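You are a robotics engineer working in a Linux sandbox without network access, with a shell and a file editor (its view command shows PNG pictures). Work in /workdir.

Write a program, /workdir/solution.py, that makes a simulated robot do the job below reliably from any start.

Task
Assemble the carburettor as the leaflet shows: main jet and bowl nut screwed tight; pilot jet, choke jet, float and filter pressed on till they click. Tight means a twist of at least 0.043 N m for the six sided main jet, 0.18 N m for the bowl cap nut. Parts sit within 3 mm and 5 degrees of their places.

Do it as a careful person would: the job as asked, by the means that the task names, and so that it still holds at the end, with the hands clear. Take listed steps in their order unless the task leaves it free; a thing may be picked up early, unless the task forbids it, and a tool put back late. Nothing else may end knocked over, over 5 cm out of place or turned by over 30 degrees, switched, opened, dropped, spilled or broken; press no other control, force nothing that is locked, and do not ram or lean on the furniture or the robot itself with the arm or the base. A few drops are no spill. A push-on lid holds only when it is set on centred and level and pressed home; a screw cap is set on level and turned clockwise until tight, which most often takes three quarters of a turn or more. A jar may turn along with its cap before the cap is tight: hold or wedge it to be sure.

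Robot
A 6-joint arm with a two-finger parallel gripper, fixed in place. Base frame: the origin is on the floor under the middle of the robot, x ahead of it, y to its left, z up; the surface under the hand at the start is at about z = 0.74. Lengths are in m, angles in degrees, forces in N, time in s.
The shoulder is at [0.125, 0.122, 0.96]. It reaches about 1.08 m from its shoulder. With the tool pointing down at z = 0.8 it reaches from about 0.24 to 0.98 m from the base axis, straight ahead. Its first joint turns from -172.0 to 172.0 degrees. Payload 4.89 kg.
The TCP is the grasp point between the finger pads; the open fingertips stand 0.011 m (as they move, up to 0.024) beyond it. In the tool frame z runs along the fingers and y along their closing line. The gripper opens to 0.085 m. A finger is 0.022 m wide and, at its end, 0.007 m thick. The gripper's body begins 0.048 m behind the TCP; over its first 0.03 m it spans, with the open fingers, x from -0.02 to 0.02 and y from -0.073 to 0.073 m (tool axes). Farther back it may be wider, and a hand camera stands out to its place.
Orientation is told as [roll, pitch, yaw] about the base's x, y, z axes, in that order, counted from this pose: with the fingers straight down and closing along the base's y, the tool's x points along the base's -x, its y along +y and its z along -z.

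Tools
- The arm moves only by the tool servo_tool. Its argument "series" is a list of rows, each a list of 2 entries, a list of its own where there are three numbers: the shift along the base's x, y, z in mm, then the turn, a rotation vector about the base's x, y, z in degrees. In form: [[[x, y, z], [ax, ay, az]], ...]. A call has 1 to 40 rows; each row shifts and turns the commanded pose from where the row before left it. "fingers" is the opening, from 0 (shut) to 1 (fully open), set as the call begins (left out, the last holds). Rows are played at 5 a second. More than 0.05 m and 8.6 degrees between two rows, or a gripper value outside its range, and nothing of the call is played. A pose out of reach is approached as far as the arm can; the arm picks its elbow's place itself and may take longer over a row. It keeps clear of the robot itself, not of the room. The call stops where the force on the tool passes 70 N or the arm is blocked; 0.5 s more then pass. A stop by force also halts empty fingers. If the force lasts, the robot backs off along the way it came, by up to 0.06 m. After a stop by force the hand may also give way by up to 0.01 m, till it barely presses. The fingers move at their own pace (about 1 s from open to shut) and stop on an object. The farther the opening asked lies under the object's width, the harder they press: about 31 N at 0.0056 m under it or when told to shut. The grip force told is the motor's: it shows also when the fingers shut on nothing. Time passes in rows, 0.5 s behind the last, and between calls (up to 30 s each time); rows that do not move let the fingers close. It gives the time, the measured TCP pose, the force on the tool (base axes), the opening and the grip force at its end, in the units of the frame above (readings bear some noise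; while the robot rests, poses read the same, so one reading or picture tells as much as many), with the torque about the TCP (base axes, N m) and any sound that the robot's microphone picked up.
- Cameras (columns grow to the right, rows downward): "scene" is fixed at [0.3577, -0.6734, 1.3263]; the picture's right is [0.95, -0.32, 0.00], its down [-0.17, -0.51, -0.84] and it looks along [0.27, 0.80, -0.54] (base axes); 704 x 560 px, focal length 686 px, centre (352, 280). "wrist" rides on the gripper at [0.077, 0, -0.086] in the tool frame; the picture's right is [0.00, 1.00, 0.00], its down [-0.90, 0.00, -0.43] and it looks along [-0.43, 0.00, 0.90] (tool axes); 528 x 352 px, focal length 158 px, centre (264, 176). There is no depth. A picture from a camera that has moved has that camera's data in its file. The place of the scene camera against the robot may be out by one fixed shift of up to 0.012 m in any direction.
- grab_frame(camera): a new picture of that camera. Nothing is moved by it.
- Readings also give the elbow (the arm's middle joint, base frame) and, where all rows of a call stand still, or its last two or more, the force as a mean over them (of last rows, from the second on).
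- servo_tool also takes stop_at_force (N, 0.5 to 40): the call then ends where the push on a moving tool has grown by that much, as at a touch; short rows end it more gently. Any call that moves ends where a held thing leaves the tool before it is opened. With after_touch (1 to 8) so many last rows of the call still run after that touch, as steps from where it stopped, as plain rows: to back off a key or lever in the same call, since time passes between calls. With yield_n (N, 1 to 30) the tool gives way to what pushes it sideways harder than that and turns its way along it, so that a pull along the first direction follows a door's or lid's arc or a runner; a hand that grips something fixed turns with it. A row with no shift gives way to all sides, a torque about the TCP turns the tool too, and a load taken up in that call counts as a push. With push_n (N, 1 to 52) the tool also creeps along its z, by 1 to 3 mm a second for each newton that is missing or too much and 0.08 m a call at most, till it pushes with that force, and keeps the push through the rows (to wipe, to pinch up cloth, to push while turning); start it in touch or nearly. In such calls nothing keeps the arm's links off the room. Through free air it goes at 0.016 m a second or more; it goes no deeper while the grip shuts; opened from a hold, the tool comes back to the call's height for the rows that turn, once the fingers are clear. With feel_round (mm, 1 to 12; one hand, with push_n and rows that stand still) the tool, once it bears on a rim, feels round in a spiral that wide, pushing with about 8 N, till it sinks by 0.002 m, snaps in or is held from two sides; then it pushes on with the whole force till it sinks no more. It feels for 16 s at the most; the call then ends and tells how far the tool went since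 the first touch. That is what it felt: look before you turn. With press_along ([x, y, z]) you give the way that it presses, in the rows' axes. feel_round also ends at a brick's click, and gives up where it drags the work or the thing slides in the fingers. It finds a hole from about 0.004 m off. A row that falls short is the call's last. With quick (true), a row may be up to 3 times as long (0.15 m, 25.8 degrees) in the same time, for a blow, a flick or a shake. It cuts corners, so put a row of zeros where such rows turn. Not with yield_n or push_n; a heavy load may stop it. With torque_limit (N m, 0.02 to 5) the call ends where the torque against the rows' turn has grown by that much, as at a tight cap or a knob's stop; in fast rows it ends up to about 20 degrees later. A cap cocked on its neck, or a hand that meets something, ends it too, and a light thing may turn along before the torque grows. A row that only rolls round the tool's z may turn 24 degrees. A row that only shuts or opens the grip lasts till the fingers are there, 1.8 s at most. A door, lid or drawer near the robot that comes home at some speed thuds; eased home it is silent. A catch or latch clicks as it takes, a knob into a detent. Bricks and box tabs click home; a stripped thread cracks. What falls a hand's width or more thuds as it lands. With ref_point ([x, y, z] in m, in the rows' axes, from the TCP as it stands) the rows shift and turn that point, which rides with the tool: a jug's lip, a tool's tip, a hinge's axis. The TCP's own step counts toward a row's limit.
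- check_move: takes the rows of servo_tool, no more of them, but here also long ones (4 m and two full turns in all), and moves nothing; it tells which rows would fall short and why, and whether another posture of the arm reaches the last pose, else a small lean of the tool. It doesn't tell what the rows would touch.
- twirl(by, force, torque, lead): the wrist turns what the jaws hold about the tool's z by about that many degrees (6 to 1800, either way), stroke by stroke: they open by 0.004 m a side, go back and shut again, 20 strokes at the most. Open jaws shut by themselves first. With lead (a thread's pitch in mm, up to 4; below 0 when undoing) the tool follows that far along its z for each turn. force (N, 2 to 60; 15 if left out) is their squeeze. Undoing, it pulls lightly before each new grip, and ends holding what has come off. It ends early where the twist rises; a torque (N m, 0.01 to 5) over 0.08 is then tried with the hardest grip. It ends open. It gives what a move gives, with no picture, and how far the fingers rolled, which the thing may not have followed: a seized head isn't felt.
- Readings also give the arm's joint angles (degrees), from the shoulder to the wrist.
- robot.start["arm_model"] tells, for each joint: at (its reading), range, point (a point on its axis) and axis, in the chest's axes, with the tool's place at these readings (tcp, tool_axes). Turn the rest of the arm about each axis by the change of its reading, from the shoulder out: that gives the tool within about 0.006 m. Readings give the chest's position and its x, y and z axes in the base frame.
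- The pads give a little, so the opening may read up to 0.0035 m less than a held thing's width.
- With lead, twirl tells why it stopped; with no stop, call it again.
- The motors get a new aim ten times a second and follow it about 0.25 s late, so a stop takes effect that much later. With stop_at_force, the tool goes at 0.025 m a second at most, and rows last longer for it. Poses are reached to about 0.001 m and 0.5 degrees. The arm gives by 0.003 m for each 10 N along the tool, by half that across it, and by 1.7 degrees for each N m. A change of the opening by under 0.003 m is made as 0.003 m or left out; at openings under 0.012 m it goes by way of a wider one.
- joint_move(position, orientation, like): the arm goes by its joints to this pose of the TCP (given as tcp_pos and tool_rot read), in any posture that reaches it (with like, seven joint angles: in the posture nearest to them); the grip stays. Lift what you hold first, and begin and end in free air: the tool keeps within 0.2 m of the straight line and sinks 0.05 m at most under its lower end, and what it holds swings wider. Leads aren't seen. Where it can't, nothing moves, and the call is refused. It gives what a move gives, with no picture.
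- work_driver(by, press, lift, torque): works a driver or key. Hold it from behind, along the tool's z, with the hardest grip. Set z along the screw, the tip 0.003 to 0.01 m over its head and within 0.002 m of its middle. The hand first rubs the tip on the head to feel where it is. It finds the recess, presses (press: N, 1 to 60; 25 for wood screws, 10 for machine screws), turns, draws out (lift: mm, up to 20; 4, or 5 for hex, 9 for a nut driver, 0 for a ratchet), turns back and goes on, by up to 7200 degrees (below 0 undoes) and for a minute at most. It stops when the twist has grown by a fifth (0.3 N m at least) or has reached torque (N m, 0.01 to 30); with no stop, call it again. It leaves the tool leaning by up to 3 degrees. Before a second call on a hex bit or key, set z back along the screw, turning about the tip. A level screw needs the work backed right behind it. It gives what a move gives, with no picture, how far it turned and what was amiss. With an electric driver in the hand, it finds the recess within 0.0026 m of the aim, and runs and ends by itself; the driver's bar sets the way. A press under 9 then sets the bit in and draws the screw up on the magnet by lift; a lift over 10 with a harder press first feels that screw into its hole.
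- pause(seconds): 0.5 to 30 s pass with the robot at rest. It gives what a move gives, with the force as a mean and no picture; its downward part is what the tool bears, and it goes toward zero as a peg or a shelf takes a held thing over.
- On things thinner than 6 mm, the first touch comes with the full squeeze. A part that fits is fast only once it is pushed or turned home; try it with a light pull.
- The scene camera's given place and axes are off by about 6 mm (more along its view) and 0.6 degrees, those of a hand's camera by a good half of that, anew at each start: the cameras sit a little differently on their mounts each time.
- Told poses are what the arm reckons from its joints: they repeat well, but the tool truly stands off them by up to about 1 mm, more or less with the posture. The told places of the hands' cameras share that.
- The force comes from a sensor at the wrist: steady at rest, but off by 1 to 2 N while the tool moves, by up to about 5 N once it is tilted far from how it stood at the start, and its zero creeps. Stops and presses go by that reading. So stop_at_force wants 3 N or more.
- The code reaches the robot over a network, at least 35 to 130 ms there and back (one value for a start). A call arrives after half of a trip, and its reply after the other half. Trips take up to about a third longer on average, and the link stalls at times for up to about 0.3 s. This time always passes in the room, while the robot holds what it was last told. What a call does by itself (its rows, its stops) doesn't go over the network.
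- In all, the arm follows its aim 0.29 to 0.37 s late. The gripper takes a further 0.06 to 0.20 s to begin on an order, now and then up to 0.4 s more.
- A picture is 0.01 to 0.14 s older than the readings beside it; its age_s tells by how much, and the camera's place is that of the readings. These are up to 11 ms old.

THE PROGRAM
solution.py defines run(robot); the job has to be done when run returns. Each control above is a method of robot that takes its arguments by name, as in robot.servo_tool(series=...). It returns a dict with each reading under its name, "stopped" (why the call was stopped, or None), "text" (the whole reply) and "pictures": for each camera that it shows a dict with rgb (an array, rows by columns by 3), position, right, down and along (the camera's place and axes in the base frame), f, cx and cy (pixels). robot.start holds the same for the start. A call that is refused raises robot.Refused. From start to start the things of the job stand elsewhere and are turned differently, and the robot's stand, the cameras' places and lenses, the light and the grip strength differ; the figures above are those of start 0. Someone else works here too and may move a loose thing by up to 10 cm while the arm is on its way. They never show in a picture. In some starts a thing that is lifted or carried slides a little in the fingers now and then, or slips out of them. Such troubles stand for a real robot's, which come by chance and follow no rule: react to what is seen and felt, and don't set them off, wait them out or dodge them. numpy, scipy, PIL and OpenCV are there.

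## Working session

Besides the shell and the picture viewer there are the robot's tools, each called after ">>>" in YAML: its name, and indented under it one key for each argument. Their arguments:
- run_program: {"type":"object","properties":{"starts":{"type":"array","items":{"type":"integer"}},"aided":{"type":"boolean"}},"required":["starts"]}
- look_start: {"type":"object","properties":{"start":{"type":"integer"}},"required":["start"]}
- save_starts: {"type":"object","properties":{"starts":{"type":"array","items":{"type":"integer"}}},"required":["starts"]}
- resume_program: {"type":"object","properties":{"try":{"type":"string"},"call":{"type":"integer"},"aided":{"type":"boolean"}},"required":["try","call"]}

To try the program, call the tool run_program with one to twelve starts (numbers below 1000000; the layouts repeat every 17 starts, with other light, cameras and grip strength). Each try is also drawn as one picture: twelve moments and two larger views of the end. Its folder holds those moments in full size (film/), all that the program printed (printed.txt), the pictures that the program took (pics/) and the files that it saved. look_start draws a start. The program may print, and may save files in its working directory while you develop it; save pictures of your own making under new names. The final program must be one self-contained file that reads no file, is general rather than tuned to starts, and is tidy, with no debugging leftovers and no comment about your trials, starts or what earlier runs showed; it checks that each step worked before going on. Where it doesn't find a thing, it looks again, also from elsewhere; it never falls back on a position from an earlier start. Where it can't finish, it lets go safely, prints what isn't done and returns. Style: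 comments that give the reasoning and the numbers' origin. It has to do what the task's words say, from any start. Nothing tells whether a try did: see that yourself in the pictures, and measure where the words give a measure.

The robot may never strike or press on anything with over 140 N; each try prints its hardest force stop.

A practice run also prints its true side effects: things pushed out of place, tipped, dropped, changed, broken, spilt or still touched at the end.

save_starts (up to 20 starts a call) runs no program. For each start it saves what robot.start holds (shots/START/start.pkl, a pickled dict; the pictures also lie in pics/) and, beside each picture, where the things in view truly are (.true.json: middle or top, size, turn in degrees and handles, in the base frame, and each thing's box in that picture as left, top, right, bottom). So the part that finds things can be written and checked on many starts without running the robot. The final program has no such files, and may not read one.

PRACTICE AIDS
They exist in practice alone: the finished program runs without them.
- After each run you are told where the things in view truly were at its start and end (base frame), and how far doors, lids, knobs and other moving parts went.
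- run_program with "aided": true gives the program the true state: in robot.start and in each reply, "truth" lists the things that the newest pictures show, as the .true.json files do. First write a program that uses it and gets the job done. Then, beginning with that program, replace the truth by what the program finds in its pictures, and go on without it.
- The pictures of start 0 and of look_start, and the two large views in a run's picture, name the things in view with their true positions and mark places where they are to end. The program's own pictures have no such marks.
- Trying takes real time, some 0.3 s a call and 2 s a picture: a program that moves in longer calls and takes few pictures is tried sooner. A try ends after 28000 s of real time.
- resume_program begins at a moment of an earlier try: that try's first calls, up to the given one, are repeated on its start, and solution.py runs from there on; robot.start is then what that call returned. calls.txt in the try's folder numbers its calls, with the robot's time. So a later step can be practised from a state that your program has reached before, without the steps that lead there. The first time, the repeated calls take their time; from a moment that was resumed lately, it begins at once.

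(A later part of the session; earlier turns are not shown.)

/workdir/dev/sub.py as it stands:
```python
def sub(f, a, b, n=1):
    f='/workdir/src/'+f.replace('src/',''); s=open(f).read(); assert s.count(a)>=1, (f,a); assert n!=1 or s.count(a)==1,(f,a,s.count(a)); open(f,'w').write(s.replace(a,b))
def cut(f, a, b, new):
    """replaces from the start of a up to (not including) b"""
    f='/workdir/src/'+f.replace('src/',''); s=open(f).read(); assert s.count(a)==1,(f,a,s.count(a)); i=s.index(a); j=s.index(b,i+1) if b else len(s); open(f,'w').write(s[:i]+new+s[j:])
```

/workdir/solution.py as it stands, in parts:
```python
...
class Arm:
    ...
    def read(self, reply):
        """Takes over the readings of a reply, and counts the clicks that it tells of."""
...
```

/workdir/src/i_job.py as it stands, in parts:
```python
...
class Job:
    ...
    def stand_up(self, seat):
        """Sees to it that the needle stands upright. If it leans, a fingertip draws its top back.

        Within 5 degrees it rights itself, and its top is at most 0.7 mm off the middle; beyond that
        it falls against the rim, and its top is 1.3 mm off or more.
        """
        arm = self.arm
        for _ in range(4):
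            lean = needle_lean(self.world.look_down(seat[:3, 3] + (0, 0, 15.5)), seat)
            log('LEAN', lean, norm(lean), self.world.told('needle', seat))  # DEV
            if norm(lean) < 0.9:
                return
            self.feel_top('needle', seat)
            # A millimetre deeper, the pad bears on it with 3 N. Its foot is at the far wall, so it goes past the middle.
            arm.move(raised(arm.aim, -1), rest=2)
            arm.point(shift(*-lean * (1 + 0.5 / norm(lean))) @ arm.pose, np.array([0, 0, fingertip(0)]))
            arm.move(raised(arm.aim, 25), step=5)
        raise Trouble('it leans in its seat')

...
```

View /workdir/runs/073_start205/film.png

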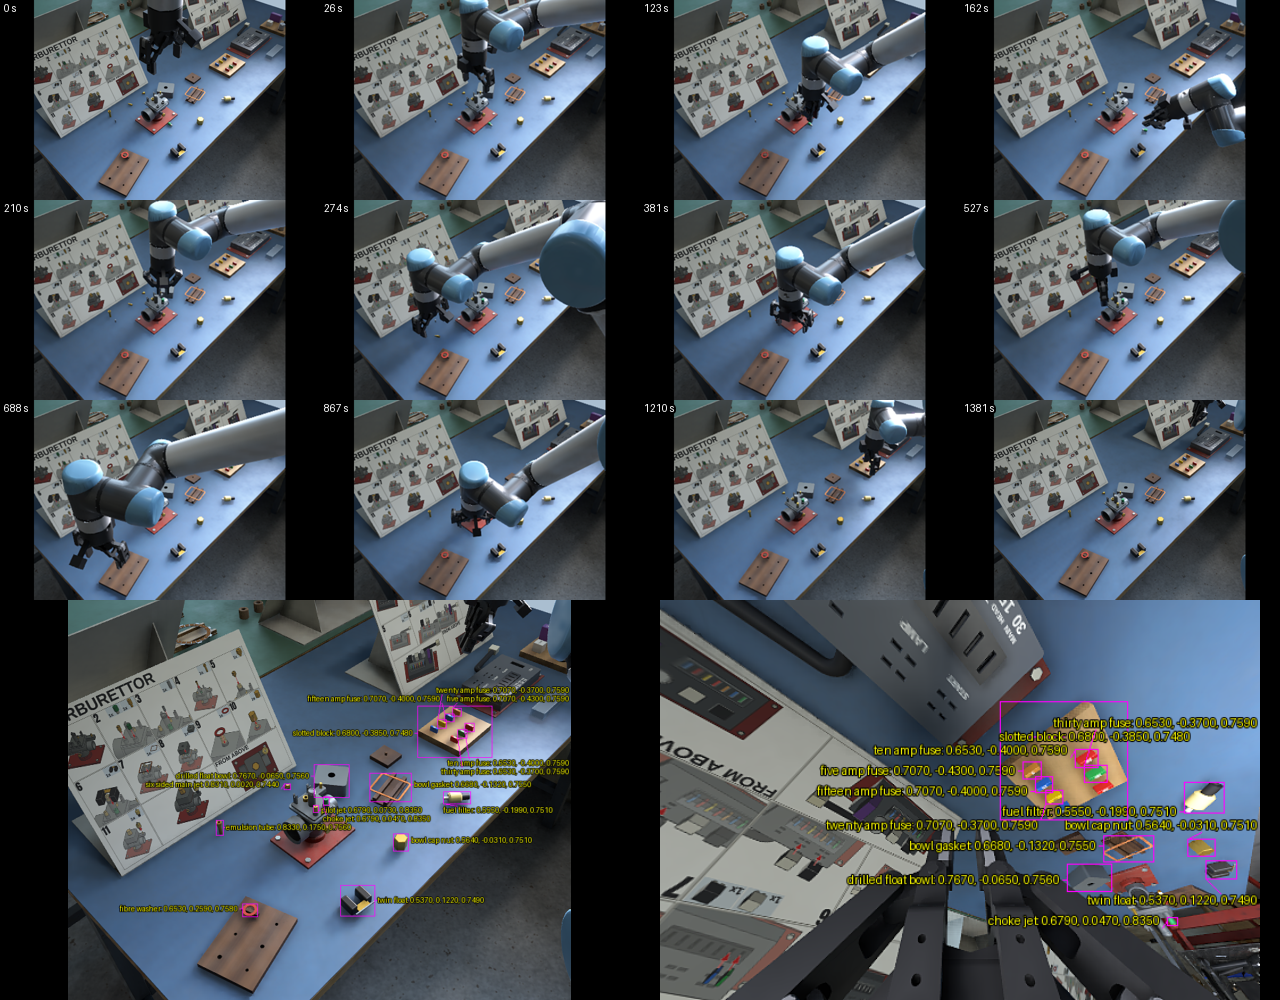

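```bash
cd /workdir && ls runs/073_start205 | head -20; ls runs/073_start205/pics | sed -n 30,60p; grep -n -A12 'last look needle' runs/073_start205/log.txt | head -40; cat src/g_world.py
```

```text
calls.txt
film
film.png
log.txt
looks.pkl
pics
printed.txt
solution.py
032_wrist.png
035_wrist.json
035_wrist.png
037_wrist.json
037_wrist.png
040_wrist.json
040_wrist.png
045_wrist.json
045_wrist.png
048_wrist.json
048_wrist.png
056_wrist.json
056_wrist.png
066_wrist.json
066_wrist.png
068_wrist.json
068_wrist.png
071_wrist.json
071_wrist.png
076_wrist.json
076_wrist.png
080_wrist.json
080_wrist.png
114_wrist.json
114_wrist.png
116_wrist.json
116_wrist.png
119_wrist.json
119_wrist.png
126_wrist.json
126_wrist.png
55: 335 p36 last look needle 0.59 TRUE -0.4,0.5,-0.2 tilt 0
56- 339 p36 at part <0.5,-0.8,-0.2|0.1,0.0,0.1> None
57- 340 p36 grip needle 4.80 25.40
58- 342 p37 lifted TRUE 0.2,0.4,-0.4 tilt 4
59- 345 p37 TROUBLE needle it slipped out of the fingers
60- 345 p38 SLIP needle <17.5,3.0,122.1|0.3,0.0,-179.4> TRUE 26.5,-4.4,-121.3 tilt 90
61- 358 p38 feel needle -3.93 None
62- 358 p38 TROUBLE needle it is not felt in its place
63- 388 p42   see needle [0.16, 0.16, 0.16, 0.16]
64- 419 p46   see needle [0.23, 0.22, 0.18, 0.18]
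65- 431 p48   see needle [0.21, 0.2, 0.2, 0.2]
66- 450 p52   see needle [0.26, 0.21, 0.21, 0.2]
67- 450 p52   leaning 0.26 0.48 <724.5,74.7,824.2|-70.1,-98.3,-56.2>
--
91: 909 p113 last look needle 0.11 TRUE 108.7,-317.0,-3.9 tilt 90
92- 909 p113 TROUBLE needle it was moved
93- 917 p115   see needle [0.26, 0.26, 0.25, 0.25]
94- 940 p119   see needle [0.33, 0.3, 0.29, 0.29]
95- 953 p121   see needle [0.21, 0.15, 0.13, 0.08]
96- 968 p123   see needle [0.17, 0.16, 0.15, 0.14]
97- 990 p127   see needle [0.17, 0.17, 0.15, 0.15]
98-1000 p129   see needle [0.26, 0.23, 0.23, 0.21]
99-1010 p131   see needle [0.33, 0.33, 0.31, 0.31]
100-1021 p131 LAG <2.3,-0.1,1.6|0.2,0.2,0.0> 0.4,-0.2,-0.5 False
101-1031 p135   see needle [0.24, 0.23, 0.22, 0.21]
102-1093 p145   see needle [0.27, 0.26, 0.25, 0.24]
103-1105 p147   see needle [0.29, 0.29, 0.29, 0.28]
--
107:1169 p158 last look needle -0.03 TRUE 115.8,376.6,0.8 tilt 90
108-1169 p158 TROUBLE needle it was moved
109-1177 p160   see needle [0.32, 0.25, 0.24, 0.23]
110-1197 p164   see needle [0.22, 0.22, 0.19, 0.19]
111-1210 p166   see needle [0.33, 0.25, 0.24, 0.23]
112-1225 p167 LAG <0.4,3.0,0.0|0.3,0.1,-0.5> 0.7,-0.2,0.0 False
113-1225 p168   see needle [0.23, 0.23, 0.22, 0.22]
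114-1249 p172   see needle [0.48, 0.43, 0.31, 0.31]
115-1249 p172 plan needle <45.1,-567.9,-0.0|0.0,-0.0,0.3> (np.float64(2.9), 1) TRUE -5.3,566.3,0.8 tilt 90
116:1255 p173 last look needle 0.23 TRUE -5.3,566.3,0.8 tilt 90
117-1259 p173 at part <-5.0,0.2,-17.1|0.2,-0.2,0.3>  the force on the tool
118-1259 p173 TROUBLE needle the fingers met something above it


# ---------------------------------------------------------------------------
# Looking round and getting about.
# ---------------------------------------------------------------------------

CONVINCING = 0.33  # a thing that is there has a likeness of 0.4 to 0.8, most others under 0.3
CLEAR = 40.0       # the hand passes over all loose things, of which the tallest is the tube (32 mm)
BOARDS = ('fuse block', 'jet block', 'peg block', 'ribbed board')
ALIKE = ('pilot jet', 'main jet')   # small and all brass
WRIST_EYE, WRIST_GAZE = np.array([77.0, 0, -86]), np.array([-0.43, 0, 0.9])   # as told, in the tool's frame


def aimed(target, yaw, lean, distance):
    """The tool pose whose camera has the target in the middle of its picture, from this distance."""
    return shift(*target) @ turn(z=yaw) @ turn(y=lean) @ DOWN @ shift(*-WRIST_EYE - distance * WRIST_GAZE)


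class World:
    """Where the things are believed to be, and the looks and moves that keep that up to date."""

    def __init__(self, arm):
        self.arm, self.camera = arm, Camera()
        self.table, self.bench = TABLE, None
        self.poses = {}
        self.fitted = set()
        self.leads = {}        # other places where a thing may be
        self.origins = {}      # where each part that has been in the hand was first taken
        self.first_views = []  # the bench as it was before that
        self.used = []         # places where a part has been laid down
        # What has gone wrong with the part in work:
        self.misses = []       # places where the fingers shut on nothing, or found no room
        self.failed = []       # tool poses from which it could not be taken
        self.leniency = 0.0    # how much less likeness will do, after searches in vain
        self.tried = []        # camera places from which it has been looked for in this search

    @property
    def body(self):
        return self.poses['body']

    def others(self, *without):
        """[(shape, pose), ...] of all things but these."""
        return [(SHAPES[name], pose) for name, pose in self.poses.items() if name not in without]

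    def room(self, *without):
        poses = {name: T for name, T in self.poses.items() if name not in without}
        return Room(self.arm, self.table, poses, self.failed)

    def foot(self, name, pose=None):
        """The point of the table under a thing's middle."""
        return np.r_[apply(self.poses[name] if pose is None else pose, SHAPES[name].middle)[:2], self.table]

    def free_spots(self, name, near):
        """Points of the bench round the body with room for a part, the roomiest and nearest first."""
        x, y = np.mgrid[-200:61:20, -320:321:20]
        spots = apply(self.body, np.c_[x.ravel(), y.ravel(), np.zeros(x.size)])
        clutter = np.vstack([apply(T, SKINS[n])[:, :2] for n, T in self.poses.items() if n != name])
        gap = np.minimum(cKDTree(clutter).query(spots[:, :2])[0], inside(self.bench[1], spots) - 25)
        gap -= SHAPES[name].radius
        merit, found = np.minimum(gap, 50) - 0.04 * norm(spots - near), []
        # Where a part has been laid before, it has evidently not helped.
        merit -= 10 * sum(norm(spots - spot) < 30 for spot in self.used)
        for k in np.argsort(-merit):
            if gap[k] > 8 and all(norm(spots[k] - spot) > 45 for spot in found):
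                found.append(spots[k])
        return found[:6]

    def look(self):
        picture = self.arm.robot.grab_frame(camera='wrist')['pictures']['wrist']
        return View(picture, self.camera, (self.arm.pose, self.arm.width))

    def ways(self, start, end):
        """Lists of corners from one pose to another, the most direct and lowest first."""
        def lifted(T, height):
            poses = (raised(T, z) for z in np.linspace(max(height - T[2, 3], 0), 0, 8))
            return next((U for U in poses if self.arm.posture(U)[2] < 0.97), T)

        middle = shift(*(start + end)[:3, 3] / 2) @ turn(z=heading(end[:3, 3])) @ DOWN
        upright = shift(*end[:3, 3]) @ turn(z=lean_and_yaw(end)[1]) @ DOWN
        back = shift(*-150 * self.body[:3, 0])
        for between in ([], [middle], [upright], [back @ middle, back @ end], [back @ start, back @ upright]):
            for height in (0, 60, 90, 130, 170, 220, 280, 340):
                yield [lifted(T, self.table + height) for T in (start, *between, end)]

    def travel(self, goal, load=None):
        """Up, across and down to the goal, no higher than it takes to keep 8 mm from everything.

        Nearer than that, the hand goes slowly and stops at a touch. With a load, it goes at 0.12 m
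        a second: a part that slips out then falls near by.
        """
        arm, room = self.arm, Room(self.arm, self.table + CLEAR - 12, self.poses, reserve=0)
        opening = arm.opening, arm.width
        above = next((T for T in (raised(goal, z) for z in range(0, 200, 8)) if room(T, opening, load) >= 8), goal)
        for way in self.ways(arm.aim, above):
            poses = way[:1] + [T for A, B in zip(way, way[1:]) for T in arm.between(A, B, 15)]
            if all(room(T, opening, load) >= 8 for T in poses[::-1]):
                # The arm lags behind its aim, so it rests for two rows at each corner, lest that be cut.
                corners = [T for T in way if min(np.abs(T - U).max() for U in (arm.aim, above)) > 0.01]
                step = ROW_SHIFT if load is None else 24
                if (arm.move(*[T for T in corners for _ in range(3)], above, step=step, rest=2)
                        or above[2, 3] > goal[2, 3] and arm.lower(goal[2, 3], 6, 5)):
                    raise Trouble('the hand met something on its way')
                return
        raise Trouble('there is no free way for the hand')

    def look_from(self, poses):
        """Pictures from those of the poses that leave room, raised if need be."""
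        views, room = [], self.room()
        self.arm.opening = FULL_OPENING
        for pose in poses:
            for T in (raised(pose, height) for height in (0, 30, 70)):
                if room(T, FULL_OPENING) >= 10:
                    self.travel(T)
                    views.append(self.look())
                    break
        return views

    def find_body(self):
        """Finds the body, the leaflets, and how the wrist camera truly sits."""
        def best(view, centre, reach):
            # The body looks much the same from behind, but it is set up to face the robot.
            found = [(score, T) for score, T in find([view], 'body', centre, reach) if T[:2, 0] @ T[:2, 3] > 0]
            return found[0][1] if found and found[0][0] > 0.25 else None

        def overview(T):
            # At 320 mm the fingertips pass over the leaflets, which are 265 mm tall.
            high = raised(self.arm.aim, max(self.table + 320 - self.arm.aim[2, 3], 0))
            self.arm.move(high, T @ shift(z=320) @ DOWN, rest=2)
            return self.look()

        def guesses():
            yield best(View(self.arm.robot.start['pictures']['scene'], Camera()), np.array([600, 0, TABLE]), 700)
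            for swing in (0, -40, 40, -80, 80):
                place = turn(z=swing) @ shift(620, 0, TABLE)
                yield best(overview(place), place[:3, 3], 350)

        for guess in (T for T in guesses() if T is not None):
            view = overview(guess)
            self.camera.balance(view, guess)
            body = best(view, guess[:3, 3], 80)
            if body is not None:
                self.poses = {'body': body}
                self.find_leaflets([view])
                # Views that differ in yaw and lean tell the camera's place apart from the body's.
                views = self.look_from(body @ aimed((0, 0, 85), yaw, lean, 190) for yaw, lean in
                                       ((-90, 0), (-60, -25), (0, 20), (0, -20), (60, -25), (90, 0)))
                body = refine(views, SHAPES['body'], body, (4, 4, 1, 0, 0, 2), (10, 6, 3, 2, 1), calibrate=True)
                body = refine(views, SHAPES['body'], body, (2, 2, 2, 0, 0, 1), (1, 0, 0, 0), calibrate=True)
                if len(views) > 3 and likeness(views, SHAPES['body'], body) > CONVINCING:
                    self.poses['body'], self.table = body, body[2, 3]
                    return [view] + views
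            self.camera = Camera()
        raise Trouble('the carburettor body was not found')

    def find_leaflets(self, views):
        """They stand loose and tall, so they are known before the hand comes down."""
        poses = sorted(find_leaflets(views, self.body), key=lambda T: norm((T - self.body)[:3, 3]))
        self.poses.update(zip(('leaflet', 'other leaflet'), poses))

    def sweep(self, yaw=0):
        """Pictures of the whole bench from about 240 mm up: 1.5 mm a pixel, which shows the needle."""
        front = [shift(-100, y, 165) @ turn(z=yaw) for y in (300, 100, -100, -300)]
        back = [shift(60, y, 160) @ turn(y=-15) @ turn(z=yaw) for y in (-300, -100, 100, 300)]
        return self.look_from(self.body @ T @ DOWN for T in front + back)

    def survey(self):
        """Finds all things, the large ones first, as they hide and mimic the small ones."""
        close = self.find_body()
        wide = self.sweep()
        self.find_leaflets(wide + close[:1])
        self.bench = find_bench(wide + close[:1], self.body)
        by_size = ('fuse block', 'jet block', 'bowl', 'peg block', 'gasket', 'float', 'filter', 'washer', 'nut',
                   'choke jet', 'tube', *ALIKE, 'needle')
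        self.first_views = wide + close
        self.take_stock(self.first_views, by_size)
        missing = [name for name in by_size + ('ribbed board',) if name not in self.poses]
        if missing:
            self.take_stock(self.sweep(70) + wide, missing)
        # The jet block's rib hardly shows, but the washer lies on it.
        if 'jet block' in self.poses and 'washer' in self.poses:
            if apply(inv(self.poses['jet block']), self.foot('washer'))[0] < 0:
                self.poses['jet block'] = self.poses['jet block'] @ turn(z=180)

    def take_stock(self, views, names, fallen=False, centre=None, reach=480):
        """Looks for these things in the views. Notes the likeliest pose of each, and other leads."""
        centre = self.body[:3, 3] if centre is None else centre
        alike = {}
        for name in names:
            others = self.others(*names[names.index(name):], *alike)
            found = self.weigh(name, find(views, name, centre, reach, others, self.bench, 10, fallen), others)
            self.leads[name] = []
            for score, pose in found:
                point = self.foot(name, pose)
                new = all(norm(point - lead) > 10 for lead in self.leads[name])
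                if new and score > CONVINCING - 0.07 - self.leniency:
                    self.leads[name].append(point)
            found = [candidate for candidate in found if candidate[0] > CONVINCING]
            if name in ALIKE and set(ALIKE) <= set(names):
                alike[name] = found
                if len(alike) == 2:
                    self.share_out(alike)
                    alike = {}
            elif found:
                self.poses[name] = found[0][1]
                # The gasket hides much of its board, but is set out squarely on it.
                if name == 'gasket' and self.poses[name][2, 3] > self.table + 13 and 'ribbed board' not in self.poses:
                    self.poses['ribbed board'] = raised(self.poses[name], -14)

    def weigh(self, name, found, others):
        """Marks down unlikely candidates: one that would stick in the body's foot, an untouched part that
        doesn't rest as parts are set out, and for a fallen one, whatever looked like it before it fell
        (such as the corner of a board)."""
        shape, weighed = SHAPES[name], []
        for score, pose in found:
            if pose[2, 3] < self.table + 40:
                depth = -SHAPES['body'].distances(apply(inv(self.body) @ pose, shape.corners)).min()
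                score -= 0.05 * np.clip(depth - 1.2, 0, 3)
            if name not in self.origins:
                score -= 0.08 * (abs(pose[2, 2] - RESTS[name][0][0][2, 2]) > 0.5)
            elif score > 0.2 and norm(self.foot(name, pose) - self.origins[name]) > shape.radius + 8:
                before = best_views(self.first_views, apply(pose, shape.middle), shape.radius, others)
                score -= max((likeness(before, shape, pose, others) or 0) - 0.2, 0)
            weighed.append((score, pose))
        return sorted(weighed, key=lambda f: -f[0])

    def share_out(self, found):
        """The two brass jets look alike: each gets the place that suits the pair best."""
        (one, ones), (other, others) = found.items()
        pairs = [(a + b, A, B) for a, A in ones + [(0, None)] for b, B in others + [(0, None)]
                 if A is None or B is None or norm(self.foot(one, A) - self.foot(other, B)) > 8]
        _, A, B = max(pairs, key=lambda pair: pair[0])
        self.poses.update({name: T for name, T in ((one, A), (other, B)) if T is not None})

    def look_at(self, target, distances, clear=lambda eye: True):
        """Two pictures of a point, from as near as there is room and from different sides."""
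        room, views = self.room(), []
        for _ in range(2):
            swing, roll = self.arm.posture(self.arm.aim)[:2]
            rolls = sorted(range(-150, 151, 30), key=lambda r: abs(r - np.clip(roll, -100, 100)))
            for T in (aimed(target, swing - r, lean, distance)
                      for distance in distances for lean in (0, -15, 15) for r in rolls):
                eye = apply(T, WRIST_EYE)
                if (all(norm(eye - view.eye) > 0.5 * distances[0] for view in views)
                        and room.from_above(T, FULL_OPENING, 10) >= 10 and clear(eye)):
                    views += self.look_from([T])
                    break
        return views

    def look_down(self, target):
        """A picture from straight above a point of the body. The fingers hang beside the body, so it's a close one."""
        room, (swing, roll) = self.room(), self.arm.posture(self.arm.aim)[:2]
        for height, r in product((65, 90, 120), sorted(range(-150, 151, 30), key=lambda r: abs(r - roll))):
            T = shift(*target + (0, 0, height)) @ turn(z=swing - r) @ DOWN @ shift(*-WRIST_EYE)
            if room.from_above(T, FULL_OPENING, 10) >= 10:
                return self.look_from([T])[0]
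        raise Trouble('there is no room to look at it')

    def look_closely(self, point, name, distances=(150, 185, 230, 290)):
        """Pictures of the place where a thing is thought to be: unhidden and from new sides, if that can be."""
        target, others = point + (0, 0, BLOTS[name][2]), self.others(name)
        rim = target + rod(min(SHAPES[name].radius, 20), 0, 0, sides=6)[:6]
        for share, apart in ((0.1, 40), (0.1, 0), (0.6, 0), (1.1, 0)):
            views = self.look_at(target, distances, lambda eye: hidden(rim, eye, others).mean() < share
                                 and all(norm(eye - old) >= apart for old in self.tried))
            if views:
                break
        self.tried += [view.eye for view in views]
        return views

    def recognise(self, name, point, wanted):
        """Looks closely whether the part is at this place with the wanted likeness. Returns the views if it is."""
        rivals = [n for n in ALIKE if n != name and n not in self.fitted] if name in ALIKE else []
        rivals_here = [n for n in rivals if n in self.poses and norm(self.foot(n) - point) < 7]
        others = self.others(name, *rivals_here)
        # This near the tower, it can only lie on top of the body.
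        if norm(point - self.body[:3, 3]) < 35:
            views = self.look_from(self.body @ aimed((0, 0, 90), yaw, 0, 170) for yaw in (-135, -45, 45, 135))
            found, wanted = find_on_body(views, name, self.body, others), min(wanted, 0.35)
        else:
            views = self.look_closely(point, name)
            found = find(views, name, point, SHAPES[name].radius + 12, others, self.bench, 3, True)
        found = self.weigh(name, found, others)
        log('  see', name, [round(float(f[0]), 2) for f in found[:4]])  # DEV
        if not found:
            return None
        score, pose = polish(views, name, found[0][1], others)
        # A middling fit may mean that it leans on something, above all once it has fallen. That is tried
        # from the best candidate for each way of resting, and believed only if it fits clearly better.
        if score < (0.62 if name in self.origins else 0.4):
            starts = {tuple(T[2, :3].round(1)): T for _, T in found[::-1]}
            free_score, free = leaning(views, name, list(starts.values()), self.table, others)
            askew = max(norm(free[2, :3] - pose[2, :3]) / 0.12, abs(underside(name, free) - underside(name, pose)) / 2)
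            if askew > 1 and free_score > max(score + 0.06, 0.42):
                log('  leaning', score, free_score, free)  # DEV
                score, pose = free_score, free
        if self.weigh(name, [(score, pose)], others)[0][0] < wanted:
            return None
        pose = right_way_up(views, name, pose, others)
        for rival in rivals:
            better = find(views, rival, self.foot(name, pose), 6, self.others(name, rival), self.bench, 1, True)
            log('  rival', [round(float(f[0]), 2) for f in better[:2]])  # DEV
            if better and better[0][0] > score + 0.02:
                self.poses[rival] = better[0][1]
                return None
        self.poses[name] = pose
        return views

    def locate(self, name, last_seen=None):
        """Finds a part for grasping: where it was, else round there, else anywhere on the bench.

        Stage 0 looks at its last place, 1 and 2 look round that (someone may move a thing by 100 mm, and
        a fallen one rolls), and 3 to 5 sweep the bench from three sides.
        The wider the search has been, and the more often in vain, the less likeness is asked.
        """
        self.tried = []
        if last_seen is None and name in self.poses:
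            last_seen = self.foot(name)
        for stage, wanted in enumerate((0.44, 0.42, 0.4, 0.37, CONVINCING, CONVINCING)):
            fallen = name in self.origins or stage > 3
            if stage in (1, 2) and last_seen is not None:
                views = self.look_closely(last_seen, name, (220, 290) if stage == 1 else (290, 350))
                self.take_stock(views, [name], fallen, last_seen, 130 * stage)
            elif stage > 2:
                self.take_stock(self.sweep(70 * (stage - 4)), [name], fallen)
            leads = [self.foot(name)] if name in self.poses else []
            leads += [p for p in self.leads.pop(name, [])[:3] if all(norm(p - lead) > 10 for lead in leads)]
            if stage in (2, 5) and name in self.origins:
                leads.append(self.body[:3, 3])
            for point in leads:
                self.poses.pop(name, None)
                # Where it could not be taken three times, something else looks like it.
                if sum(norm(point - miss) < 5 for miss in self.misses) < 3:
                    views = self.recognise(name, point, wanted - self.leniency)
                    if views:
                        self.check_neighbours(views, name)
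                        return views
        self.leniency += 0.05
        raise Lost('it was not found on the bench')

    def check_neighbours(self, views, name):
        """Someone may have moved a thing: those that these views show to be gone are looked for anew."""
        for other in [n for n in self.poses if n in PARTS + BOARDS and n != name and n not in self.fitted]:
            shape, pose, point = SHAPES[other], self.poses[other], self.foot(other)
            near = [view for view in best_views(views, point + (0, 0, 10), shape.radius, self.others(other))
                    if view.lookup(view.open, apply(pose, shape.corners)).all()]
            if (near and norm(point - self.foot(name)) < 220
                    and (likeness(near, shape, pose, self.others(other)) or 1) < 0.12):
                log('  gone?', other)  # DEV
                wider = views + self.look_closely(point, other, (250, 320))
                # A part that isn't found again here is looked for when its turn comes.
                if other in PARTS:
                    del self.poses[other]
                self.take_stock(wider, [other], other in PARTS, point, 130)
```

```bash
cd /workdir && cat > /tmp/e1.py <<'EOF'
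exec(open('dev/sub.py').read())
sub('src/i_job.py', """            # A millimetre deeper, the pad bears on it with 3 N. Its foot is at the far wall, so it goes past the middle.
""", """            # A millimetre deeper, the pad bears on it with 3 N.
            # Its foot is at the far wall, so its top is drawn past the middle.
""")
EOF
python3 /tmp/e1.py && ./final.sh && wc -l solution.py && awk 'length>120' solution.py; grep -n 'DEV\|log(' solution.py | head; python3 -m pyflakes solution.py 2>&1 | head; cp solution.py v/final_c.py; cp -r src v/src_final_c
```

```text
2284 solution.py
2284 solution.py
593:    streak = ramp(np.abs(np.log(total / (3.1 * cv2.medianBlur((total / 3.1).astype(np.uint8), 15)))), 0.06, 0.2)
python3.13: No module named pyflakes
```

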